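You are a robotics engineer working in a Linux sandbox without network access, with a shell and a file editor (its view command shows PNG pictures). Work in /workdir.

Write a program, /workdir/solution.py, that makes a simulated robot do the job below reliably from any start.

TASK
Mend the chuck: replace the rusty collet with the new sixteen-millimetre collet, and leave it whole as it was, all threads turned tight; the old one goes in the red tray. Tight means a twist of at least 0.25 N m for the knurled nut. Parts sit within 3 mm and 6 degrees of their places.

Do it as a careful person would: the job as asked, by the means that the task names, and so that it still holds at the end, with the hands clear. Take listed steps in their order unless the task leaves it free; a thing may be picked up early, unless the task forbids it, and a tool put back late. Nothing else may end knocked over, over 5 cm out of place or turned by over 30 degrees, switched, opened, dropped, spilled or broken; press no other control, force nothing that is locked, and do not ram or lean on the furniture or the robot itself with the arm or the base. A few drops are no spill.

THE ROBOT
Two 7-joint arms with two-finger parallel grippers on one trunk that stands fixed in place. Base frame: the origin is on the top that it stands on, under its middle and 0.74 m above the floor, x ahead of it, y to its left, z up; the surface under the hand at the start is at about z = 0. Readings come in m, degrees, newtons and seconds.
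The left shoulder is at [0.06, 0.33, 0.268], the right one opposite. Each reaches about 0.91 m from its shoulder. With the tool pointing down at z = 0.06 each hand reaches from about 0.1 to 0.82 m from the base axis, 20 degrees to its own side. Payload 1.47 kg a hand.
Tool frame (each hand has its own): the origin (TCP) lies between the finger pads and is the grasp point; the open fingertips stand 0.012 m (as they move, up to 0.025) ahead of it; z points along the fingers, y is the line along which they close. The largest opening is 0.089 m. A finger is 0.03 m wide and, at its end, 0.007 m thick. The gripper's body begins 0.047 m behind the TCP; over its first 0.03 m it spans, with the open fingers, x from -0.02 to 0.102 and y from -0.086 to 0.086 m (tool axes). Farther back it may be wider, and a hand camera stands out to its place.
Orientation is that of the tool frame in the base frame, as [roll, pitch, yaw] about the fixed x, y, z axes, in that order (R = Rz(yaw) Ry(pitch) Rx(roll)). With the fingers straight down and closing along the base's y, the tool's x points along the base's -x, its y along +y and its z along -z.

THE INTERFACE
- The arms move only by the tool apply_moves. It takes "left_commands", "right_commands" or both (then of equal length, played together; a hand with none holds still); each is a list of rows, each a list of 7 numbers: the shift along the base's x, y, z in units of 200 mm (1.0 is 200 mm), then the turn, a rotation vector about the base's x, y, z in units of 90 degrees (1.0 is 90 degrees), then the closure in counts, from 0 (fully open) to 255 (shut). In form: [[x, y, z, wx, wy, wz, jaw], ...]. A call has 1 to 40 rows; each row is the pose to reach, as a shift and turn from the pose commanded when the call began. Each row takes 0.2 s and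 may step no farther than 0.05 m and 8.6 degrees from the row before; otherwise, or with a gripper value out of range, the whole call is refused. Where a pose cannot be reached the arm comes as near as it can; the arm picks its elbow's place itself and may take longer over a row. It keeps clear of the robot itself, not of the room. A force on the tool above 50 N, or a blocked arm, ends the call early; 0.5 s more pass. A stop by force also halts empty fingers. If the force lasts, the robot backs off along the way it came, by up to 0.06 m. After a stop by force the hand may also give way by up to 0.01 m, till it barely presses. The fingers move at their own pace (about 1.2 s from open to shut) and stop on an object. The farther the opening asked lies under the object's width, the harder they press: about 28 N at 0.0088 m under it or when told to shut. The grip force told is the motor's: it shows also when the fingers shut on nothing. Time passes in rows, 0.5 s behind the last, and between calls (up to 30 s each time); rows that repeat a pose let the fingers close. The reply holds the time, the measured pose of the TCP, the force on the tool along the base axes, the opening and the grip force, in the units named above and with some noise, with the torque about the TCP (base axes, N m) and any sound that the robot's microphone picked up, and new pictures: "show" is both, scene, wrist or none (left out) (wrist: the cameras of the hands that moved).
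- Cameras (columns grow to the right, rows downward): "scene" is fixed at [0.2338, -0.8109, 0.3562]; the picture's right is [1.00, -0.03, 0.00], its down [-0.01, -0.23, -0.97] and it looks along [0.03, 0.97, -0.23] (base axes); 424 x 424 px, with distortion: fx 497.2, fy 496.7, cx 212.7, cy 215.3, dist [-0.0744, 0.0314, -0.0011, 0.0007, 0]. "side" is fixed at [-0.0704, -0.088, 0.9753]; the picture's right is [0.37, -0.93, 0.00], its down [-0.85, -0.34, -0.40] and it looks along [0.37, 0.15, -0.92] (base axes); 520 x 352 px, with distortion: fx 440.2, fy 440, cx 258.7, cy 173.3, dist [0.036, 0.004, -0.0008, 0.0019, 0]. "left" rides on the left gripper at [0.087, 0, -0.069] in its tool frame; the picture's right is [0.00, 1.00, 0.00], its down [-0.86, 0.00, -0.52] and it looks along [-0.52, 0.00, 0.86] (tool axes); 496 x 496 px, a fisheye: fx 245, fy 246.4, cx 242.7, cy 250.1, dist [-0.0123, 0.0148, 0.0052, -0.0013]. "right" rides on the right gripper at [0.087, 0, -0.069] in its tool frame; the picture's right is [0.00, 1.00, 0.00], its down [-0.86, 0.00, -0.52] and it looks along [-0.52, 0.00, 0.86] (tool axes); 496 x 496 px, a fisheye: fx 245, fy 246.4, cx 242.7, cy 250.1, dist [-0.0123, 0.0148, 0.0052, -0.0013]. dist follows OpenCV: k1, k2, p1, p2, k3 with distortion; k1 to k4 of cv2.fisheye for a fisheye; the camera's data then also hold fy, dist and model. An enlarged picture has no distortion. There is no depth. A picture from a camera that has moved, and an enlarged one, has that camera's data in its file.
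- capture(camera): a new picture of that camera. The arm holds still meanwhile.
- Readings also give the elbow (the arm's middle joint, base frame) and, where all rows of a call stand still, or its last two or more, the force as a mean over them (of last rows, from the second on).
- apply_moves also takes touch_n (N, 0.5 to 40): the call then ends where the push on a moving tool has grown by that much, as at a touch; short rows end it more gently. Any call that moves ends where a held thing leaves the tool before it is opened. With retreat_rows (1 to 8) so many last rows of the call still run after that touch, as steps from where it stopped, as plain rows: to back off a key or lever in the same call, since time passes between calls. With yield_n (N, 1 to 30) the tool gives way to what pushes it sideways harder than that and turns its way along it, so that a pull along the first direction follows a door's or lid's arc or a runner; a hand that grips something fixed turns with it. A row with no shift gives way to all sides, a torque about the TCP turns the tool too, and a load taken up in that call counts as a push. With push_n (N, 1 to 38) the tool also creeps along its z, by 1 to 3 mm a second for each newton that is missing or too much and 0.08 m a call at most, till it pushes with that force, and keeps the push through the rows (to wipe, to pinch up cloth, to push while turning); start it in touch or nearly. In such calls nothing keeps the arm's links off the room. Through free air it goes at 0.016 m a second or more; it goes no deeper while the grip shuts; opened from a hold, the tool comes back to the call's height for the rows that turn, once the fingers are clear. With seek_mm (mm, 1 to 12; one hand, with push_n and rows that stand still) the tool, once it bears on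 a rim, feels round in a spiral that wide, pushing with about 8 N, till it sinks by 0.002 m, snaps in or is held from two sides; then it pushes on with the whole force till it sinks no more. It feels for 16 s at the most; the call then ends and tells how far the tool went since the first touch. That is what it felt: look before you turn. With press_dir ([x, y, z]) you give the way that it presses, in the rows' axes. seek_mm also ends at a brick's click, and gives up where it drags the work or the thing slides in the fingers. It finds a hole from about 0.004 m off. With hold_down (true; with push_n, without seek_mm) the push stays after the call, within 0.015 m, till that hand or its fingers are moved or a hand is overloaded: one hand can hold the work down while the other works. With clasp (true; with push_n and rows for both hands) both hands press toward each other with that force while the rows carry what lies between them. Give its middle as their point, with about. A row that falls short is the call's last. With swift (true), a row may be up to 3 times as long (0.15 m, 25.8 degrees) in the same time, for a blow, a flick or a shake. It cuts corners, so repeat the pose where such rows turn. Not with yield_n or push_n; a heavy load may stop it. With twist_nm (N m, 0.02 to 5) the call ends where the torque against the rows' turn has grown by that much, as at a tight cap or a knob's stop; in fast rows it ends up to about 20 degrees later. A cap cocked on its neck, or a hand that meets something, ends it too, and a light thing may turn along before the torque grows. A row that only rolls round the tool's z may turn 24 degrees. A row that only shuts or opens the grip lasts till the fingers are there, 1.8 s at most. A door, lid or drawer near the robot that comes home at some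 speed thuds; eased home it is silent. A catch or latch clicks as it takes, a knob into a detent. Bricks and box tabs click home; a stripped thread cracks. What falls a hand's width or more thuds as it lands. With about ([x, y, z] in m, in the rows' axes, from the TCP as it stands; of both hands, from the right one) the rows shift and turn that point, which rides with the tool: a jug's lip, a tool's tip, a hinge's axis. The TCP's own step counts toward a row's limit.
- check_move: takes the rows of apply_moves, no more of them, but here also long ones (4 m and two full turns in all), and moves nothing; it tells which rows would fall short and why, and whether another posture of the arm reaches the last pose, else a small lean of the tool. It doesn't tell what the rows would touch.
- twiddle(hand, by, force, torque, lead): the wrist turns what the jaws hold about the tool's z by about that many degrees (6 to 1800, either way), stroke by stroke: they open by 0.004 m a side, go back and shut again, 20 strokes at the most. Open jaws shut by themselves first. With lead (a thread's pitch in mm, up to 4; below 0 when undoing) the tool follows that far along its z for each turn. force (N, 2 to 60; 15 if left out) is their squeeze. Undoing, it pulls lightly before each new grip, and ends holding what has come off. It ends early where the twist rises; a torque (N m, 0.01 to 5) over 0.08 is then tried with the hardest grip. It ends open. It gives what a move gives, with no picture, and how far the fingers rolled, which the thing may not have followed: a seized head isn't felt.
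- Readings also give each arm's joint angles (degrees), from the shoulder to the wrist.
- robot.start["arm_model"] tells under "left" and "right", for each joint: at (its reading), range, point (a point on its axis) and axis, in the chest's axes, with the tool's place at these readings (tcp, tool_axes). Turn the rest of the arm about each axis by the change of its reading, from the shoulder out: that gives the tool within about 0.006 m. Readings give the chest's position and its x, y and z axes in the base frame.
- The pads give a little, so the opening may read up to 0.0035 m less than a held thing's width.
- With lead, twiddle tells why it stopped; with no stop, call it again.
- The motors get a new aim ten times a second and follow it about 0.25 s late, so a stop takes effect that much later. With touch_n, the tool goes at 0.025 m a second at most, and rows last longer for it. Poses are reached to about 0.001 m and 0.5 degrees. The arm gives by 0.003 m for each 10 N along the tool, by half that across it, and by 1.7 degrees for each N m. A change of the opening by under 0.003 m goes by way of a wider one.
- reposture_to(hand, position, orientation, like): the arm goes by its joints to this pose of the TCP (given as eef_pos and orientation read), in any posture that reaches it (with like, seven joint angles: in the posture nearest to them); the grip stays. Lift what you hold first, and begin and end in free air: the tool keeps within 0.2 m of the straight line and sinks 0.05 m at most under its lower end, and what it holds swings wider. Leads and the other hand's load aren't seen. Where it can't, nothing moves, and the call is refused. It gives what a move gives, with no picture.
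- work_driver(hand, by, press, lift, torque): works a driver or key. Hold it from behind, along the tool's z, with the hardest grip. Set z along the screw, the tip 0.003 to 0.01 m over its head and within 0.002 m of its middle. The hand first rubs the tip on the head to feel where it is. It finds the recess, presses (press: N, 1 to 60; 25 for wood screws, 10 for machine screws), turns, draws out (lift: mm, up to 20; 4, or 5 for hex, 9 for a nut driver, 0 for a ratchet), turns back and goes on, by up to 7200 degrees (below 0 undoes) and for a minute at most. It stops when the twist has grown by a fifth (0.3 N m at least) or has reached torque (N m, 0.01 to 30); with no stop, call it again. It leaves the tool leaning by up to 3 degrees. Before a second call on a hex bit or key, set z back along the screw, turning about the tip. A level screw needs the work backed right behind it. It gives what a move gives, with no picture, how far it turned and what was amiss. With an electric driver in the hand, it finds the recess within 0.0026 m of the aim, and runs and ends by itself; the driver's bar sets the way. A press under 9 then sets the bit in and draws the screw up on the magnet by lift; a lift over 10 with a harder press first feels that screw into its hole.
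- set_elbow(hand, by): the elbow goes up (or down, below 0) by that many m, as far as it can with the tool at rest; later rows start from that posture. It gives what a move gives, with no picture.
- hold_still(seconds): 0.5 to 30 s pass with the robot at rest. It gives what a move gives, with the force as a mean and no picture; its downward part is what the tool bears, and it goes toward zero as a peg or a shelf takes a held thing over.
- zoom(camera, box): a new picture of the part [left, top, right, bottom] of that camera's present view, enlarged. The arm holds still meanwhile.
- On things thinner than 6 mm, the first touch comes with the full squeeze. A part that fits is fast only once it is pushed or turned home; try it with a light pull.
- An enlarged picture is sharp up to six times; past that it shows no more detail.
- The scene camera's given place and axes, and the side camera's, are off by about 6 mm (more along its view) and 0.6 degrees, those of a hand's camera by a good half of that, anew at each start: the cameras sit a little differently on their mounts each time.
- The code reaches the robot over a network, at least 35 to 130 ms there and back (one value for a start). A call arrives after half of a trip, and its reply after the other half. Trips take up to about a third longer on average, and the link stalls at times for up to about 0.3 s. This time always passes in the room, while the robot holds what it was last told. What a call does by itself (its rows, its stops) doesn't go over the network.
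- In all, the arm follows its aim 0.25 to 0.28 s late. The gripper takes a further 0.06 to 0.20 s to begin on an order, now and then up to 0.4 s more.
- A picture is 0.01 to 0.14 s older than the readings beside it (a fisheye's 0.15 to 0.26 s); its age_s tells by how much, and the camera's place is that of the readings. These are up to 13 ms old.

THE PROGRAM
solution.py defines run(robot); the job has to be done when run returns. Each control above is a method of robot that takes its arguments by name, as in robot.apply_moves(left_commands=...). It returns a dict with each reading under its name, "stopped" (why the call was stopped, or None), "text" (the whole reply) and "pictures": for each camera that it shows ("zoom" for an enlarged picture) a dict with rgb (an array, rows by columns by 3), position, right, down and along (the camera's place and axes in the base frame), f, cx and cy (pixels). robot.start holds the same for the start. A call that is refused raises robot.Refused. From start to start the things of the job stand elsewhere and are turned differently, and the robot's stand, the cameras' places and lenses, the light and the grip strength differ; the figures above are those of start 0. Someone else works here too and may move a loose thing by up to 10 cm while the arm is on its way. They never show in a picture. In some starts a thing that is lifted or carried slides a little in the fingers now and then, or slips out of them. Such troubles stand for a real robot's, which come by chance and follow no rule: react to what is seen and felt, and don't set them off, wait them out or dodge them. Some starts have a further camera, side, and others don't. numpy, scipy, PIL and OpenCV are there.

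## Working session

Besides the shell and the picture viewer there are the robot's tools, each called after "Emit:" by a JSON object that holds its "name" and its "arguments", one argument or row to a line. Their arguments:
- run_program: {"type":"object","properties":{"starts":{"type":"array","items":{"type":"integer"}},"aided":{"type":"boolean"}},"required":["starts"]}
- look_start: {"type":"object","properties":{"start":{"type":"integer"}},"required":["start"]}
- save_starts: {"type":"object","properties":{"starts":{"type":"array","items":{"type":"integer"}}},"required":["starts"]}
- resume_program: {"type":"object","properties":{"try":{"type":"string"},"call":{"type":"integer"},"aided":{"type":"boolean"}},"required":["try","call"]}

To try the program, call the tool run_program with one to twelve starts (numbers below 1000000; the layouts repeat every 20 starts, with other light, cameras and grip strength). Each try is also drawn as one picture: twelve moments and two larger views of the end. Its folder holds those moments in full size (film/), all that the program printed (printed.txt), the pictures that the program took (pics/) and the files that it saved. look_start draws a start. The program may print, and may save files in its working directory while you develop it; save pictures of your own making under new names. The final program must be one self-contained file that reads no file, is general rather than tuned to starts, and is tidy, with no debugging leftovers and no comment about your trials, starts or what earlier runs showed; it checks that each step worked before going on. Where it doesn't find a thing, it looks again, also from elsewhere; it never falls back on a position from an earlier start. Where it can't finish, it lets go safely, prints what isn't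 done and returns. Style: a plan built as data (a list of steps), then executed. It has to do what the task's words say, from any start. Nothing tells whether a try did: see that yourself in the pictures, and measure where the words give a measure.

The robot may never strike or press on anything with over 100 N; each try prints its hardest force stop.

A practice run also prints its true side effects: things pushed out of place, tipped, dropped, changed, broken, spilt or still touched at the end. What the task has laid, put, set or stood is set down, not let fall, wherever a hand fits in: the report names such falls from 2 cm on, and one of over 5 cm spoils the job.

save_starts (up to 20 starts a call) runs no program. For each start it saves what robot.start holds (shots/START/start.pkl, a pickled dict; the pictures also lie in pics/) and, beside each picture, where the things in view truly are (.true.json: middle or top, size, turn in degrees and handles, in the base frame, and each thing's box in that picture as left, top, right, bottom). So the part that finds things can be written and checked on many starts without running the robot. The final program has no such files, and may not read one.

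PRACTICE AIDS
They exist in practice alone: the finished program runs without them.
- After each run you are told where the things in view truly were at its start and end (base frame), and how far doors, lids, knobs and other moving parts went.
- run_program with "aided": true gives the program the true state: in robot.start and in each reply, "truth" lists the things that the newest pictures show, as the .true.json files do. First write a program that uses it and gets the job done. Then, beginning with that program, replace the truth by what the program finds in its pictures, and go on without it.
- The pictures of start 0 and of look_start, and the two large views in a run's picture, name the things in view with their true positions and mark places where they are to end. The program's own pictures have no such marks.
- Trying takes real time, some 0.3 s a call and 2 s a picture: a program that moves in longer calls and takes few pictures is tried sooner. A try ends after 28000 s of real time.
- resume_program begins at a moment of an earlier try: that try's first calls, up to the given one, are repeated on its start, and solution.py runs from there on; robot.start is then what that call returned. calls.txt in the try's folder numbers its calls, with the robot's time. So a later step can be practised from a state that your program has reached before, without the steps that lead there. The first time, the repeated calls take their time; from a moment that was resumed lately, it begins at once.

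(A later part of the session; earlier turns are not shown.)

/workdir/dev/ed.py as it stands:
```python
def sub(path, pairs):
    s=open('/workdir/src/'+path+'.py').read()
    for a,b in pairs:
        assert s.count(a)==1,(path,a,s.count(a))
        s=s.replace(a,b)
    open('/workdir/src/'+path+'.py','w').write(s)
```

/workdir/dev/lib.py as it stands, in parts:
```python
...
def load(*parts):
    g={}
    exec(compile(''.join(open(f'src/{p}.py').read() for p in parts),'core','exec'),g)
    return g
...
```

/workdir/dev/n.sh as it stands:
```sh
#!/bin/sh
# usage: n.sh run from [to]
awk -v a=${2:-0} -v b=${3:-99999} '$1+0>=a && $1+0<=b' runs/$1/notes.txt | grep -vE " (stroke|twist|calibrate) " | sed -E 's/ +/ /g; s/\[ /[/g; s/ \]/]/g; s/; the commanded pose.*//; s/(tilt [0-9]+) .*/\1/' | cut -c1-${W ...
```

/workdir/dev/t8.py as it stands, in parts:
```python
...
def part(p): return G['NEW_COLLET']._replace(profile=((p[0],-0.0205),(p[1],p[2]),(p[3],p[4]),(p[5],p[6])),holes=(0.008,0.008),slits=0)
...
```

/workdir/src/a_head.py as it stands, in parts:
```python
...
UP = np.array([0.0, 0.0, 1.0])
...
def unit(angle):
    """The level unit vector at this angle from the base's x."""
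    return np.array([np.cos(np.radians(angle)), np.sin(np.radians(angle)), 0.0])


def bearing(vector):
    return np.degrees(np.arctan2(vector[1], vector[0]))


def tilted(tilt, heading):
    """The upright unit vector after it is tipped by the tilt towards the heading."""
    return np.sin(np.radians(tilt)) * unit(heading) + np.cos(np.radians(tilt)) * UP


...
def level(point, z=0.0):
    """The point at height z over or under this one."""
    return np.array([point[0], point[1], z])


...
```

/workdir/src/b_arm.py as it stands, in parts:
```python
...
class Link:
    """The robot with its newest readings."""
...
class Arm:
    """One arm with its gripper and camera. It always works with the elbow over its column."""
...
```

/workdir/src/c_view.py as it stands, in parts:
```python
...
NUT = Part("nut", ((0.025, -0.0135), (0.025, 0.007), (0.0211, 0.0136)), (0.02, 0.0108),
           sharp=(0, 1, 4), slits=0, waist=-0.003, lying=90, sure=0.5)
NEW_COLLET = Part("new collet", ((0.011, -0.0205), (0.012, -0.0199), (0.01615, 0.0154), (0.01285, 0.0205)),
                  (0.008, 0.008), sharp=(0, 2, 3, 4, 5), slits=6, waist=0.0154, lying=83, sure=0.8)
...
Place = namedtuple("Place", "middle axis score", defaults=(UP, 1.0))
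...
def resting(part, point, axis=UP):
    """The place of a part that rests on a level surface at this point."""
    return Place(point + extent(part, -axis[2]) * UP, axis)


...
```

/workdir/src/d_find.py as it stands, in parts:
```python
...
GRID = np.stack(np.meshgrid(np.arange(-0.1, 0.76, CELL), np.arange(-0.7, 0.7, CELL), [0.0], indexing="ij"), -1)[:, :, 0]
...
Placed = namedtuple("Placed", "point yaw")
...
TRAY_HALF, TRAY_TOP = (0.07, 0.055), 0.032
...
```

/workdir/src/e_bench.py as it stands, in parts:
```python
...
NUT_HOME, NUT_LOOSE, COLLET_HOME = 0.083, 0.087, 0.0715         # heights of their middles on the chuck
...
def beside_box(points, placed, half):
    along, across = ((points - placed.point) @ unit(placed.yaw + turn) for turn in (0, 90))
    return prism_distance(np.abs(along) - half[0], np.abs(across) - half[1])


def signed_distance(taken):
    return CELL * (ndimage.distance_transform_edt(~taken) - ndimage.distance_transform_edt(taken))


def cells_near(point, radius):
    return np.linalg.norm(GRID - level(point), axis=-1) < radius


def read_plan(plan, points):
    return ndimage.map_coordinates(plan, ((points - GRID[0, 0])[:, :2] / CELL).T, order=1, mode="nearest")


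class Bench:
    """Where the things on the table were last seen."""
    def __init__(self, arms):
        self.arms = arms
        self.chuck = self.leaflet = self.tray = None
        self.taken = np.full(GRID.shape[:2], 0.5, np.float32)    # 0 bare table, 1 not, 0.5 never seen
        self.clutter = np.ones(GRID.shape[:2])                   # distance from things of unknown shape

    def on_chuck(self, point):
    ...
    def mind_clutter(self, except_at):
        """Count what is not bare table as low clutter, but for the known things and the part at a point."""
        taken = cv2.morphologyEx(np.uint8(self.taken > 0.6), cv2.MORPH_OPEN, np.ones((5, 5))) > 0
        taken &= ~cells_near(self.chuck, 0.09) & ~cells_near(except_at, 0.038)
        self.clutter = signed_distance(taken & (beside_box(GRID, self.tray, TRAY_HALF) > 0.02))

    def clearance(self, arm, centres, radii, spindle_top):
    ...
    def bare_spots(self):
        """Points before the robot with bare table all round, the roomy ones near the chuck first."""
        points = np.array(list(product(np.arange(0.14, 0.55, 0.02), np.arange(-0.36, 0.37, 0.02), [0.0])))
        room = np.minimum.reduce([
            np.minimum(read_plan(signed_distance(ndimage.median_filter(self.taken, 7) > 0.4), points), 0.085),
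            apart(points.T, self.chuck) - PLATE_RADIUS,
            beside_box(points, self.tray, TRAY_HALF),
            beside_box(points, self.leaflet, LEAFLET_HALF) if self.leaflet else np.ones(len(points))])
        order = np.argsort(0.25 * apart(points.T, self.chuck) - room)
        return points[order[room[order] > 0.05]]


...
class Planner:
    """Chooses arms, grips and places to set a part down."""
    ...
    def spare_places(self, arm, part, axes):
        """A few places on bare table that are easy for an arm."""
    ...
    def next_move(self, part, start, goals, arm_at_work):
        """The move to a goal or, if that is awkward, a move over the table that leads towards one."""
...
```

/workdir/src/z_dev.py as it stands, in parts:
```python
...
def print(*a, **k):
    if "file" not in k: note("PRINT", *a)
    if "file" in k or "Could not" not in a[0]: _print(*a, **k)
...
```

Emit:
{"name": "run_program", "arguments": {
  "starts": [19,4,17,1],
  "aided": true
}}

```text
start 19: the program ran to its end; ended at 374 s after 181 calls; force stops 0; side effects: none; picture: runs/031_start19/film.png
truly, at the start (base frame, m): sixteen-millimetre collet middle [0.048, -0.211, 0.021], turned -17.0 degrees; knurled nut middle [0.205, -0.01, 0.083], turned -90.0 degrees; rusty collet middle [0.205, -0.01, 0.072], turned -90.0 degrees; red tray top [0.323, 0.347, 0.004], turned -100.0 degrees; collet leaflet middle [0.499, 0.024, 0.133], turned -76.0 degrees; four-millimetre collet middle [0.273, -0.179, 0.029], turned -76.0 degrees; ten-millimetre collet middle [0.286, -0.232, 0.029], turned -59.0 degrees; scrap tray middle [0.323, 0.347, 0.016], turned -100.0 degrees; collet block middle [0.282, -0.233, 0.01], turned -76.0 degrees
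truly, at the end (base frame, m): sixteen-millimetre collet middle [0.205, -0.01, 0.072], turned -32.0 degrees; knurled nut middle [0.205, -0.01, 0.082], turned -37.0 degrees; rusty collet middle [0.322, 0.354, 0.025], turned -17.0 degrees; red tray top [0.323, 0.347, 0.004], turned -100.0 degrees; four-millimetre collet middle [0.273, -0.179, 0.029], turned -76.0 degrees; collet leaflet middle [0.499, 0.024, 0.133], turned -76.0 degrees; ten-millimetre collet middle [0.286, -0.232, 0.029], turned -59.0 degrees; scrap tray middle [0.323, 0.347, 0.016], turned -100.0 degrees; collet block middle [0.282, -0.233, 0.01], turned -76.0 degrees
The chuck is mended.

start 4: the program ran to its end; ended at 675 s after 320 calls; force stops 0; side effects: none; picture: runs/031_start4/film.png
truly, at the start (base frame, m): sixteen-millimetre collet middle [0.197, -0.4, 0.021], turned 55.0 degrees; knurled nut middle [0.305, -0.11, 0.083], turned -90.0 degrees; rusty collet middle [0.305, -0.11, 0.072], turned -90.0 degrees; red tray top [0.198, 0.15, 0.004], turned -104.0 degrees; collet leaflet middle [0.566, -0.047, 0.133], turned -91.0 degrees; four-millimetre collet middle [0.417, -0.218, 0.029], turned -90.0 degrees; ten-millimetre collet middle [0.417, -0.272, 0.029], turned -73.0 degrees; scrap tray middle [0.198, 0.15, 0.016], turned -104.0 degrees; collet block middle [0.413, -0.272, 0.01], turned -90.0 degrees
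truly, at the end (base frame, m): sixteen-millimetre collet middle [0.306, -0.11, 0.072], turned 115.0 degrees; knurled nut middle [0.305, -0.11, 0.082], turned 114.0 degrees; rusty collet middle [0.202, 0.155, 0.025], turned -61.0 degrees; red tray top [0.198, 0.15, 0.004], turned -104.0 degrees; four-millimetre collet middle [0.417, -0.218, 0.029], turned -90.0 degrees; ten-millimetre collet middle [0.417, -0.272, 0.029], turned -73.0 degrees; collet block middle [0.413, -0.272, 0.01], turned -90.0 degrees; collet leaflet middle [0.566, -0.047, 0.133], turned -91.0 degrees
The chuck is mended.

start 17: the program ran to its end; ended at 382 s after 186 calls; force stops 0; side effects: none; picture: runs/031_start17/film.png
truly, at the start (base frame, m): sixteen-millimetre collet middle [0.204, -0.44, 0.021], turned -83.0 degrees; knurled nut middle [0.205, -0.11, 0.083], turned -90.0 degrees; rusty collet middle [0.205, -0.11, 0.072], turned -90.0 degrees; red tray top [0.276, 0.225, 0.004], turned -106.0 degrees; collet leaflet middle [0.502, -0.05, 0.133], turned -86.0 degrees; four-millimetre collet middle [0.188, -0.235, 0.029], turned -88.0 degrees
truly, at the end (base frame, m): sixteen-millimetre collet middle [0.297, -0.004, 0.015], turned -59.0 degrees; knurled nut middle [0.199, 0.06, 0.014], turned 56.0 degrees; rusty collet middle [0.275, 0.229, 0.025], turned -73.0 degrees; red tray top [0.276, 0.225, 0.004], turned -106.0 degrees; collet leaflet middle [0.502, -0.05, 0.133], turned -86.0 degrees; scrap tray middle [0.276, 0.225, 0.016], turned -106.0 degrees; four-millimetre collet middle [0.188, -0.235, 0.029], turned -88.0 degrees; ten-millimetre collet middle [0.19, -0.289, 0.029], turned -71.0 degrees
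Not done: seat the new collet in the chuck; put the nut on its thread; turn the nut tight; take the hands clear.

start 1: the program ran to its end; ended at 375 s after 187 calls; force stops 0; side effects: none; picture: runs/031_start1/film.png
truly, at the start (base frame, m): sixteen-millimetre collet middle [0.202, -0.197, 0.021], turned 70.0 degrees; knurled nut middle [0.305, -0.16, 0.083], turned -90.0 degrees; rusty collet middle [0.305, -0.16, 0.072], turned -90.0 degrees; red tray top [0.357, 0.235, 0.004], turned -121.0 degrees; four-millimetre collet middle [0.223, -0.298, 0.029], turned -106.0 degrees; ten-millimetre collet middle [0.208, -0.35, 0.029], turned -89.0 degrees; scrap tray middle [0.357, 0.235, 0.016], turned -121.0 degrees; collet leaflet middle [0.527, -0.179, 0.133], turned -97.0 degrees; collet block middle [0.204, -0.348, 0.01], turned -106.0 degrees
truly, at the end (base frame, m): sixteen-millimetre collet middle [0.306, -0.16, 0.072], turned 49.0 degrees; knurled nut middle [0.305, -0.16, 0.082], turned 93.0 degrees; rusty collet middle [0.352, 0.227, 0.025], turned -46.0 degrees; red tray top [0.357, 0.235, 0.004], turned -121.0 degrees; collet leaflet middle [0.527, -0.179, 0.133], turned -97.0 degrees; scrap tray middle [0.357, 0.235, 0.016], turned -121.0 degrees; four-millimetre collet middle [0.223, -0.298, 0.029], turned -106.0 degrees; ten-millimetre collet middle [0.208, -0.35, 0.029], turned -89.0 degrees
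The chuck is mended.
```

```bash
cd /workdir; sh dev/n.sh 031_start17 200 | grep -v "wrong kind" | head -80
```

```text
200.7 r STOP stopped in row 12 (right hand): the held thing left the tool
200.7 r PRINT Could not put the rusty collet in the red tray: the right arm was stopped: stopped in row 12 (right hand): the held thing left the tool
203.3 r step put the rusty collet in the red tray
208.5 r points [[0.65, -0.35], [0.47, 0.32], [0.64, -0.12], [0.12, -0.1], [0.19, -0.11], [0.18, 0.11]]
208.5 r see rusty collet [0.2348 0.0849 0.0143] ax [-0.82 -0.56 0.12] s 0.30 err [-5.2 98.9 -6.7] tilt 0
208.5 r see rusty collet [0.2397 -0.0135 0.0205] ax [0. 0. 1.] s 1.13 err [-0.3 0.5 -0.5] tilt 0
208.5 r move right [0.2397 -0.0135 0.0512] h75 l0 [0.2749 0.2291 0.0245] ax [0. 0. 1.] s 1.00 True
225.6 r see rusty collet [0.2393 -0.0142 0.0205] ax [0. 0. 1.] s 1.21 err [-0.7 -0.2 -0.5] tilt 0
233.2 r gap 0.0315 28.0 [-1. -1.2 0.4]
239.4 r in hand rusty collet [0.275 0.2317 0.0639] ax [-0. -0. 1.] s 1.19 err [0. -0.3 0.9] tilt 1
239.4 r tray Placed(point=array([0.2749, 0.2291, 0.]), yaw=74.57786560058594) Placed(point=array([0.2786, 0.238 , 0.]), yaw=164.35774993896484)
245.7 r lower [-0.0004 -0.0001 0.001] 0.2 [0.6 0.4 -1.]
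256.4 l points [[0.27, 0.23], [0.64, -0.13], [0.69, 0.12], [0.12, -0.21], [0.59, -0.21], [0.13, -0.13]]
256.4 l see rusty collet [0.2717 0.2287 0.0245] ax [0. 0. 1.] s 1.28 err [-3.3 -0.3 -0.5] tilt 0
256.4 l step seat the new collet in the chuck
262.6 r points [[0.28, 0.23], [0.68, -0.06], [0.18, -0.55], [0.12, -0.1], [0.19, -0.11], [0.02, 0.03]]
262.6 r see new collet [0.2059 -0.4397 0.0205] ax [0. 0. 1.] s 0.92 err [1.9 0.3 -0.5] tilt 0
262.6 r move right [0.2088 -0.4419 0.0531] h-37 l14 [0.2047 -0.1102 0.0715] ax [0. 0. 1.] s 1.00 True
272.9 r see new collet [0.2043 -0.4399 0.0205] ax [0. 0. 1.] s 1.14 err [0.3 0.1 -0.5] tilt 0
280.9 r gap 0.0308 28.0 [-0.4 0. 0.4]
289.1 r STOP stopped in row 18 (right hand): the held thing left the tool
289.1 r TEXT ['heard: thud']
289.1 r PRINT Could not seat the new collet in the chuck: the right arm was stopped: stopped in row 18 (right hand): the held thing left the tool
291.7 r step seat the new collet in the chuck
294.4 r see new collet [0.2078 -0.1065 0.0894] ax [0.05 0.67 0.74] s 0.46 err [-87.2 136.5 74.4] tilt 82
300.4 r points [[0.3, -0.23], [0.27, 0.24], [0.21, -0.43], [0.63, 0.02], [0.28, 0.49], [0.49, 0.29]]
300.4 r see new collet [0.2413 -0.1626 0.0243] ax [-0.99 -0.03 0.12] s 0.53 err [-53.7 80.4 9.3] tilt 82
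300.4 r see new collet [0.296 -0.2432 0.0143] ax [0.99 0.09 0.12] s 0.88 err [1. -0.2 -0.7] tilt 82
300.4 r move right [0.3113 -0.2419 0.0315] h5 l0 [0.3 0. 0.0143] ax [0.8 -0.58 0.12] s 1.00 False
316.4 r see new collet [0.2948 -0.2434 0.0143] ax [0.99 0.1 0.12] s 1.07 err [-0.2 -0.4 -0.7] tilt 82
322.9 r gap 0.0318 28.0 [-0.4 0.2 1.5]
329.3 r in hand new collet [0.2991 -0.0006 0.0536] ax [0.8 -0.58 0.12] s 1.10 err [0.1 -0.6 0.6] tilt 82
335.0 r lower [0.0004 0.0002 0.001] 0.1 [0.4 -0.1 0.3]
337.6 r PRINT Could not seat the new collet in the chuck: there is no room to turn a part over.
341.3 r step seat the new collet in the chuck
344.3 r points [[0.27, 0.24], [0.31, -0.02], [0.21, -0.43], [0.32, 0.42], [0.25, 0.47], [0.12, -0.12]]
344.3 r see new collet [0.297 -0.0028 0.0143] ax [0.76 -0.64 0.12] s 0.81 err [0. 1.2 -0.7] tilt 82
344.3 r PRINT Could not seat the new collet in the chuck: there is no room to turn a part over.
344.3 r step seat the new collet in the chuck
351.7 r points [[0.31, -0.02], [0.27, 0.24], [0.21, -0.43], [0.38, 0.39], [0.12, -0.11], [0.59, 0.12]]
351.7 r see new collet [0.2968 -0.0028 0.0143] ax [0.76 -0.64 0.12] s 0.81 err [-0.2 1.2 -0.7] tilt 82
351.7 r PRINT Could not seat the new collet in the chuck: there is no room to turn a part over.
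351.7 r step seat the new collet in the chuck
357.8 r points [[0.27, 0.24], [0.31, -0.02], [0.21, -0.43], [0.12, -0.11], [0.19, -0.11], [0.15, 0.05]]
357.8 r see new collet [0.2968 -0.0029 0.0143] ax [0.76 -0.64 0.12] s 0.82 err [-0.2 1.1 -0.7] tilt 82
357.8 r PRINT Could not seat the new collet in the chuck: there is no room to turn a part over.
357.8 r step seat the new collet in the chuck
365.5 r points [[0.31, -0.02], [0.27, 0.24], [0.21, -0.43], [0.12, -0.1], [0.19, -0.11], [0.15, 0.05]]
365.5 r see new collet [0.2971 -0.0029 0.0143] ax [0.76 -0.64 0.12] s 0.82 err [0.1 1.1 -0.7] tilt 82
365.5 r PRINT Could not seat the new collet in the chuck: there is no room to turn a part over.
365.5 r step seat the new collet in the chuck
373.0 r points [[0.27, 0.24], [0.31, -0.02], [0.21, -0.43], [0.29, 0.49], [0.52, 0.24], [0.2, 0.46]]
373.0 r see new collet [0.2967 -0.0028 0.0143] ax [0.76 -0.64 0.12] s 0.82 err [-0.3 1.2 -0.7] tilt 82
373.0 r PRINT Could not seat the new collet in the chuck: there is no room to turn a part over.
373.0 r step seat the new collet in the chuck
380.1 r points [[0.27, 0.24], [0.31, -0.02], [0.21, -0.43], [0.02, 0.03], [0.19, -0.11], [0.12, -0.12]]
380.1 r see new collet [0.2969 -0.0026 0.0143] ax [0.76 -0.64 0.12] s 0.83 err [-0.1 1.4 -0.7] tilt 82
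380.1 r PRINT Could not seat the new collet in the chuck: there is no room to turn a part over.
380.1 r PRINT Not done: seat the new collet in the chuck; put the nut on its thread; turn the nut tight; take the hands clear.
```

```bash
cd /workdir && sh dev/n.sh 031_start4 50 | grep -vE "wrong kind| gap | points |s 0\.[0-4]" | head -90
```

```text
54.8 r calibrated [0.3053 -0.1102 -0.002 -0.0007 -0.0045] 0.0005
54.8 r step find the new collet
59.9 r see new collet [0.4195 -0.2201 0.0205] ax [0. 0. 1.] s 0.78 err [222.5 179.9 -0.5] tilt 0
59.9 r see new collet [0.1983 -0.4005 0.0205] ax [0. 0. 1.] s 0.86 err [1.3 -0.5 -0.5] tilt 0
59.9 r step unscrew the nut and set it aside
74.9 r see nut [0.3055 -0.1103 0.083] ax [-0.01 -0.01 1.] s 0.69 err [0.5 -0.3 0.] tilt 0
151.8 r in hand nut [0.36 0.0619 0.0523] ax [-0. -0. 1.] s 0.66 err [-0. -0.1 0.3] tilt 0
157.6 r lower [0.0007 -0.0007 0.0011] 0.3 [0.7 0.2 -0.6]
165.0 r see rusty collet [0.3047 -0.1119 0.0696] ax [0. 0.02 1.] s 1.11 err [-0.3 -1.9 -2.4] tilt 0
165.0 r step put the rusty collet in the red tray
169.2 r see rusty collet [0.3055 -0.1113 0.0706] ax [-0.04 0.02 1.] s 1.11 err [0.5 -1.3 -1.4] tilt 0
169.2 r move right [0.3053 -0.1102 0.1022] h42 l0 [0.2004 0.1539 0.0245] ax [0. 0. 1.] s 1.00 True
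182.3 r see rusty collet [0.3055 -0.111 0.0713] ax [-0.01 0.01 1.] s 1.16 err [0.5 -1. -0.7] tilt 0
198.0 r in hand rusty collet [0.1979 0.1514 0.0649] ax [-0. -0. 1.] s 1.23 err [-0.1 0.4 0.9] tilt 0
198.0 r tray Placed(point=array([0.2004, 0.1539, 0.]), yaw=76.67547607421875) Placed(point=array([0.2019, 0.1668, 0.]), yaw=165.96372985839844)
204.8 r lower [0.0011 0.0007 -0.0004] -0.1 [-0.2 0.1 0.4]
214.5 l see rusty collet [0.2043 0.1526 0.0245] ax [0. 0. 1.] s 1.23 err [2.3 -2.4 -0.5] tilt 0
214.5 l step seat the new collet in the chuck
220.2 r see new collet [0.1987 -0.4001 0.0205] ax [0. 0. 1.] s 0.84 err [1.7 -0.1 -0.5] tilt 0
220.2 r move right [0.2036 -0.4026 0.0539] h-27 l21 [0.3053 -0.1102 0.0715] ax [0. 0. 1.] s 1.00 True
232.2 r see new collet [0.1977 -0.401 0.0205] ax [0. 0. 1.] s 1.17 err [0.7 -1. -0.5] tilt 0
249.0 r STOP stopped in row 17 (right hand): the held thing left the tool
249.0 r PRINT Could not seat the new collet in the chuck: the right arm was stopped: stopped in row 17 (right hand): the held thing left the tool
251.9 r step seat the new collet in the chuck
254.6 r see new collet [0.3022 -0.2854 0.0205] ax [0. 0. 1.] s 1.09 err [2.2 -0.4 -0.5] tilt 0
254.6 r move right [0.3022 -0.2854 0.0512] h10 l0 [0.3053 -0.1102 0.0715] ax [0. 0. 1.] s 1.00 True
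268.2 r see new collet [0.3008 -0.2855 0.0205] ax [0. 0. 1.] s 1.14 err [0.8 -0.5 -0.5] tilt 0
282.1 r STOP stopped in row 10 (right hand): the held thing left the tool
282.1 r PRINT Could not seat the new collet in the chuck: the right arm was stopped: stopped in row 10 (right hand): the held thing left the tool
284.9 r step seat the new collet in the chuck
292.5 r see new collet [0.2958 -0.2187 0.0143] ax [-0.75 0.65 0.12] s 0.85 err [1.8 -0.7 -0.7] tilt 82
292.5 r move left [0.2842 -0.2087 0.0315] h319 l0 [0.46 0.3 0.0143] ax [-0.41 -0.9 0.12] s 1.00 False
309.4 l see new collet [0.2949 -0.2197 0.0143] ax [-0.75 0.65 0.12] s 1.29 err [0.9 -1.7 -0.7] tilt 82
332.8 l in hand new collet [0.4629 0.2967 0.0524] ax [-0.41 -0.9 0.12] s 0.65 err [0.9 -2.3 -0.6] tilt 82
338.5 l lower [-0.0008 0.0002 -0.0004] 0.1 [-0.2 -1.1 -0.1]
341.3 l move left [0.4501 0.2781 0.0299] h-114 l35 [0.18 -0.06 0.0205] ax [0. 0. 1.] s 1.00 False
352.3 l see new collet [0.4595 0.2974 0.0143] ax [-0.4 -0.91 0.12] s 1.13 err [0.5 -1.6 0.3] tilt 82
364.8 l STOP stopped in row 9 (left hand): the held thing left the tool
364.8 l TEXT ['heard: thud']
364.8 l PRINT Could not seat the new collet in the chuck: the left arm was stopped: stopped in row 9 (left hand): the held thing left the tool
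367.5 l step seat the new collet in the chuck
372.6 l see new collet [0.4326 0.2039 0.0143] ax [0.27 0.95 0.12] s 0.74 err [2.6 -1.1 -0.7] tilt 82
391.2 r see new collet [0.3001 -0.1098 0.0243] ax [-0.58 0.8 0.12] s 0.51 err [-129.9 -314.8 9.3] tilt 82
391.2 r see new collet [0.4196 -0.2202 0.0205] ax [0. 0. 1.] s 0.74 err [-10.4 -425.2 5.5] tilt 82
413.1 l see new collet [0.4315 0.1967 0.0143] ax [0.29 0.95 0.12] s 0.50 err [1.5 -8.3 -0.7] tilt 82
413.1 l see new collet [0.4287 0.2031 0.0143] ax [0.26 0.96 0.12] s 0.74 err [-1.3 -1.9 -0.7] tilt 82
413.1 l see new collet [0.4078 -0.2164 0.0143] ax [0.99 -0.05 0.12] s 0.61 err [-22.2 -421.4 -0.7] tilt 82
444.8 l see new collet [0.4328 0.2038 0.0143] ax [0.27 0.95 0.12] s 0.83 err [2.8 -1.2 -0.7] tilt 82
444.8 l move left [0.439 0.2254 0.0299] h74 l28 [0.46 0.34 0.0205] ax [0. 0. 1.] s 1.00 False
457.8 l see new collet [0.4313 0.2025 0.0143] ax [0.27 0.95 0.12] s 1.16 err [1.3 -2.5 -0.7] tilt 82
470.7 l STOP stopped in row 1 (left hand): the held thing left the tool
470.7 l PRINT Could not seat the new collet in the chuck: the left arm was stopped: stopped in row 1 (left hand): the held thing left the tool
473.4 l step seat the new collet in the chuck
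477.3 l see new collet [0.4349 0.2085 0.0205] ax [0. 0. 1.] s 1.32 err [2.9 -0.5 -0.5] tilt 0
477.3 l move left [0.4349 0.2085 0.0512] h12 l0 [0.3062 -0.1117 0.0715] ax [0. 0. 1.] s 1.00 True
491.9 l see new collet [0.433 0.2078 0.0205] ax [0. 0. 1.] s 1.21 err [1. -1.2 -0.5] tilt 0
509.4 l in hand new collet [0.3072 -0.1135 0.1119] ax [-0. 0. 1.] s 1.12 err [0.2 -1.5 -0.1] tilt 0
516.1 l lower [0.0004 0.0003 0.0007] 0.1 [-0.1 0.2 0.5]
520.4 l see new collet [0.3065 -0.1117 0.0719] ax [-0.01 0.01 1.] s 1.22 err [0.5 -1.7 -0.1] tilt 0
520.4 l step put the nut on its thread
529.9 l see nut [0.3636 0.0579 0.0135] ax [0. 0. 1.] s 0.72 err [2.6 -2.1 -0.5] tilt 0
529.9 l move left [0.3636 0.0579 0.0258] h-132 l0 [0.3062 -0.1117 0.087] ax [0. 0. 1.] s 1.00 True
545.4 l see nut [0.362 0.059 0.0135] ax [0. 0. 1.] s 0.53 err [1. -1. -0.5] tilt 0
560.9 l in hand nut [0.308 -0.1146 0.1268] ax [-0. 0. 1.] s 0.60 err [1. -0.6 0.8] tilt 0
566.8 l lower [-0.0001 0.0001 0.0006] 0.2 [0. -1.4 -2.7]
595.5 r see nut [0.3053 -0.1107 0.0874] ax [0. 0. 1.] s 0.69 err [0.3 -0.7 0.4] tilt 0
595.5 r step turn the nut tight
658.7 r STOP stopped in row 3 (right hand): the torque grew by the amount asked
667.6 r see nut [0.3052 -0.1104 0.0836] ax [-0.01 -0.01 1.] s 0.70 err [0.2 -0.4 1.6] tilt 0
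667.6 r step take the hands clear
675.1 r PRINT The chuck is mended.
```

```bash
cd /workdir && ls -t dev | head -30; grep -l "next_move" dev/*.py; cat dev/lib.py | head -60
```

```text
t40.py
t16.py
t15.py
t14.py
t8.py
t13.py
t12.py
t11.py
t10.py
t9.py
ed.py
stats.py
n.sh
show.py
t7.py
t6.py
e1.py
t5.py
plate.py
exp_head.py
lib.py
t4.py
t3.py
t2.py
t1.py
leaf.py
kin.py
grid.py
base.py
mont.py
import sys,os,json,pickle,glob,numpy as np,cv2
os.chdir('/workdir')
def load(*parts):
    g={}
    exec(compile(''.join(open(f'src/{p}.py').read() for p in parts),'core','exec'),g)
    return g
def pic(path):
    d=json.load(open(path[:-4]+'.json')); d=d.get('camera',d) if isinstance(d.get('camera'),dict) else d
    d={k:(np.array(v) if isinstance(v,list) else v) for k,v in d.items()}
    d['rgb']=cv2.imread(path)[...,::-1].copy(); return d
def draw(G,view,shape,fit,size=480,text='',gamma=0.7):
    im=(255*(view.picture['rgb'][...,::-1]/255.)**gamma).astype('u1').copy()
    P,_=G['edges_of'](shape,fit.middle,fit.axis,view.position)
    for p in view.project(P): cv2.circle(im,tuple(int(v) for v in np.clip(p*16,-1e5,1e5)),16,(0,255,0),-1,cv2.LINE_AA,4)
    im=cv2.resize(im,(size,size),interpolation=cv2.INTER_AREA)
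    cv2.putText(im,text,(3,14),0,0.45,(0,255,255),1)
    return im
def sheet(ims,cols,out='view/a.png'):
    ims=list(ims)
    while len(ims)%cols: ims.append(np.zeros_like(ims[0]))
    cv2.imwrite(out,np.vstack([np.hstack(ims[i:i+cols]) for i in range(0,len(ims),cols)]))
np.set_printoptions(suppress=True,precision=4,linewidth=200)
```

```bash
cd /workdir && head -40 dev/t7.py; ls shots/17 shots/17/pics; python3 -c "
import json;print(json.dumps(json.load(open('shots/17/pics/'+[f for f in __import__('os').listdir('shots/17/pics') if 'true' in f][0])))[:1500])"
```

```text
import sys; sys.path.insert(0,'/workdir/dev')
from lib import *
G=load('a_head','b_arm','c_view','d_find')
xs=np.arange(0.9,-0.3,-0.005); ys=np.arange(0.9,-0.1,-0.005)
P=np.stack(np.meshgrid(xs,ys,[0.0],indexing='ij'),-1)[:,:,0]
ims=[]
for s in range(20):
    st=pickle.load(open(f'shots/{s}/start.pkl','rb'))
    v=G['View'](st['pictures']['left'])
    im=v.sample(st['pictures']['left']['rgb'][...,::-1].copy(),P)
    im=(255*(im/255.)**0.7).astype('u1')
    for y in (0.33,0.5,0.6): 
        j=int((0.9-y)/0.005); im[::6,j]=(0,255,0)
    for x in (0.0,0.4,0.6):
        i=int((0.9-x)/0.005); im[i,::6]=(0,255,255)
    cv2.putText(im,str(s),(3,14),0,0.5,(0,0,255),1)
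    ims.append(im)
sheet(ims,7)
shots/17:
pics
start.pkl

shots/17/pics:
000_left.json
000_left.png
000_left.true.json
000_right.json
000_right.png
000_right.true.json
000_scene.json
000_scene.png
000_scene.true.json
000_side.json
000_side.png
000_side.true.json
{"time_s": 0.0, "things": [{"name": "sixteen-millimetre collet", "centre": [0.204, -0.44, 0.021], "size": [0.032, 0.032, 0.041], "yaw": -83.0, "tilt": 0, "foot_top_z": [0.0, 0.041], "box": [191, 188, 200, 198]}, {"name": "knurled nut", "centre": [0.205, -0.11, 0.083], "size": [0.05, 0.05, 0.028], "yaw": -90.0, "tilt": 0, "foot_top_z": [0.069, 0.097], "box": [292, 188, 308, 205]}, {"name": "rusty collet", "centre": [0.205, -0.11, 0.072], "size": [0.032, 0.032, 0.041], "yaw": -90.0, "tilt": 0, "foot_top_z": [0.051, 0.092], "box": [297, 192, 303, 198]}, {"name": "red tray", "top": [0.276, 0.225, 0.004], "size": [0.132, 0.102], "yaw": -106.0}, {"name": "collet leaflet", "centre": [0.502, -0.05, 0.133], "size": [0.42, 0.193, 0.265], "yaw": -86.0, "tilt": 0, "foot_top_z": [0.0, 0.265], "box": [242, 266, 411, 332]}, {"name": "four-millimetre collet", "centre": [0.188, -0.235, 0.029], "size": [0.032, 0.032, 0.041], "yaw": -88.0, "tilt": 0, "foot_top_z": [0.008, 0.049], "box": [255, 186, 264, 197]}]}
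```

```bash
cd /workdir && python3 - <<'E'
import sys; sys.path.insert(0,'dev')
from ed import sub
sub('e_bench',[("""        self.clutter = np.ones(GRID.shape[:2])                   # distance from things of unknown shape
""","""        self.clutter = self.bare = np.ones(GRID.shape[:2])       # distance from unknown things, and from the unseen too
"""),
("""        taken = cv2.morphologyEx(np.uint8(self.taken > 0.6), cv2.MORPH_OPEN, np.ones((5, 5))) > 0
        taken &= ~cells_near(self.chuck, 0.09) & ~cells_near(except_at, 0.038)
        self.clutter = signed_distance(taken & (beside_box(GRID, self.tray, TRAY_HALF) > 0.02))
""","""        taken = self.taken * ~cells_near(except_at, 0.038)
        self.bare = signed_distance(ndimage.median_filter(taken, 7) > 0.4)
        unknown = ~cells_near(self.chuck, 0.09) & (beside_box(GRID, self.tray, TRAY_HALF) > 0.02)
        self.clutter = signed_distance(ndimage.binary_opening(taken > 0.6, np.ones((5, 5))) & unknown)
"""),
("np.minimum(read_plan(signed_distance(ndimage.median_filter(self.taken, 7) > 0.4), points), 0.085)","np.minimum(read_plan(self.bare, points), 0.085)")])
E
cat > dev/mc.py <<'E'
import sys,time; sys.path.insert(0,'/workdir/dev')
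from lib import *
G=load('a_head','b_arm','c_view','d_find','e_bench')
globals().update({k:v for k,v in G.items() if not k.startswith('__')})
class R: pass
def world(s):
    st=pickle.load(open(f'shots/{s}/start.pkl','rb')); T={}
    for f in glob.glob(f'shots/{s}/pics/*.true.json'):
        for t in json.load(open(f))['things']: T[t['name']]=t
    r=R(); r.start=st; link=Link(r); arms=Arm(link,'right'),Arm(link,'left'); b=Bench(arms)
    b.chuck=level(T['knurled nut']['centre'])
    b.tray=Placed(level(T['red tray']['top']),T['red tray']['yaw'])
    b.leaflet=Placed(level(T['collet leaflet']['centre']),T['collet leaflet']['yaw'])
    b.taken[:]=0.5
    b.taken[(GRID[...,0]>0.0)&(GRID[...,0]<0.6)&(np.abs(GRID[...,1])<0.5)]=0
    d=(GRID-b.leaflet.point); b.taken[(np.abs(d@unit(b.leaflet.yaw))<0.26)&(d@unit(b.leaflet.yaw+90)>-0.105)]=0.5
    for a in arms: b.taken[cells_near(a.base,0.08)]=0.5
    b.taken[cells_near(np.zeros(3),0.06)]=0.5
    b.taken[cells_near(b.chuck,0.085)]=1; b.taken[beside_box(GRID,b.tray,TRAY_HALF)<0.008]=1
    c=T.get('four-millimetre collet')
    if c: b.taken[beside_box(GRID,Placed(level(c['centre'])+0.054*unit(c['yaw']),c['yaw']),(0.09,0.032))<0]=1
    return arms,b,T
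if __name__=='__main__':
  rng=np.random.default_rng(int(sys.argv[1])); N=int(sys.argv[2]); part={'c':NEW_COLLET,'n':NUT}[sys.argv[3]]
  for s in map(int,sys.argv[4:] or range(20)):
    try: arms,b,T=world(s)
    except KeyError as e: print(s,'missing',e); continue
    P=Planner(b); b.mind_clutter(b.chuck)
    if part.slits:
        nut=P.spare_places(arms[0],NUT,[UP])[0].middle; b.taken[cells_near(nut,0.032)]=1
    base=b.taken.copy(); out=[]; t0=time.time()
    for k in range(N):
        b.taken=base.copy(); b.mind_clutter(b.chuck)
        while True:
            p=b.chuck+rng.uniform(0.09,0.28)*unit(rng.uniform(0,360))
            if p[0]>0.08 and read_plan(b.bare,p[None])[0]>0.02: break
        ax=tilted(part.lying,rng.uniform(0,360)) if rng.random()<(0.85 if part.slits else 0.3) else -UP
        place=resting(part,p,ax); goal=Place(level(b.chuck,COLLET_HOME if part.slits else NUT_LOOSE)); arm=arms[0]; seq=''
        first=place
        for n in range(7):
            b.taken=base.copy(); b.taken[cells_near(place.middle,0.03)]=1; b.mind_clutter(place.middle)
            try: m=P.next_move(part,place,[goal],arm)
            except Trouble as e: seq+=f'!{str(e)[:14]}@{np.round(place.middle[:2],2)}{bearing(place.axis):.0f}/{place.axis[2]:.0f}'; break
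            arm=m.arm; place=m.goal; seq+='G' if place is goal else 'u' if place.axis[2]>0.9 else 'i' if place.axis[2]<-0.9 else 'l'
            if place is goal: break
        out.append(seq)
    print(s,f'{time.time()-t0:.0f}s',*out,flush=True)
E
timeout 550 python3 dev/mc.py 1 6 c
```

```text
0 122s luG luG uG luG luG luG
1 261s luG luG iiiiiii lllllll uG lllllll
2 113s uG uG luG uG luG luG
```

```bash
cd /workdir && timeout 500 python3 -m cProfile -s cumtime dev/mc.py 1 2 c 1 2>&1 | head -40
```

```text
1 134s lllllll lllllll
         14502530 function calls (14250408 primitive calls) in 137.159 seconds

   Ordered by: cumulative time

   ncalls  tottime  percall  cumtime  percall filename:lineno(function)
    396/1    0.017    0.000  137.297  137.297 {built-in method builtins.exec}
        1    0.011    0.011  137.297  137.297 mc.py:1(<module>)
       14    0.005    0.000  127.471    9.105 core:865(next_move)
    31164    2.602    0.000  104.623    0.003 core:781(room)
       42    0.002    0.000   71.961    1.713 core:867(best)
       98    0.037    0.000   71.958    0.734 core:868(<genexpr>)
       56    1.448    0.026   71.921    1.284 core:824(best_move)
      140    1.847    0.013   68.332    0.488 core:795(stances)
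       14    0.434    0.031   55.497    3.964 core:850(tipping_place)
    57572   10.139    0.000   54.478    0.001 core:702(clearance)
    57572    6.695    0.000   33.392    0.001 core:176(balls)
   162688   14.465    0.000   17.785    0.000 core:67(axes)
   129893    2.663    0.000   13.825    0.000 core:648(beside_box)
   705613   12.937    0.000   12.937    0.000 core:643(prism_distance)
    57592    1.682    0.000   12.151    0.000 core:661(read_plan)
   707277    9.524    0.000   10.847    0.000 core:20(unit)
    57592    1.746    0.000   10.469    0.000 _interpolation.py:374(map_coordinates)
    57572    4.599    0.000    9.118    0.000 function_base.py:26(linspace)
   389679    4.194    0.000    8.217    0.000 core:649(<genexpr>)
    31233    0.212    0.000    7.771    0.000 {built-in method builtins.any}
   211642    1.864    0.000    7.568    0.000 core:784(<genexpr>)
       17    0.067    0.004    6.528    0.384 core:695(mind_clutter)
    57643    2.081    0.000    6.088    0.000 _ni_support.py:78(_get_output)
       57    0.014    0.000    5.714    0.100 __init__.py:1(<module>)
    59047    2.979    0.000    5.079    0.000 _index_tricks_impl.py:344(__getitem__)
   268398    4.655    0.000    4.655    0.000 {method 'reduce' of 'numpy.ufunc' objects}
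    57572    0.602    0.000    4.521    0.000 fromnumeric.py:3190(min)
   435962    4.391    0.000    4.391    0.000 core:47(apart)
    14700    1.075    0.000    4.029    0.000 core:741(on)
    57572    1.296    0.000    3.919    0.000 fromnumeric.py:69(_wrapreduction)
   116326    2.484    0.000    3.889    0.000 shape_base.py:220(vstack)
    14753    0.426    0.000    3.407    0.000 core:762(kept_over)
    57609    1.307    0.000    3.391    0.000 _dtype.py:342(_name_get)
   325576    0.824    0.000    3.325    0.000 __init__.py:164(match)
```

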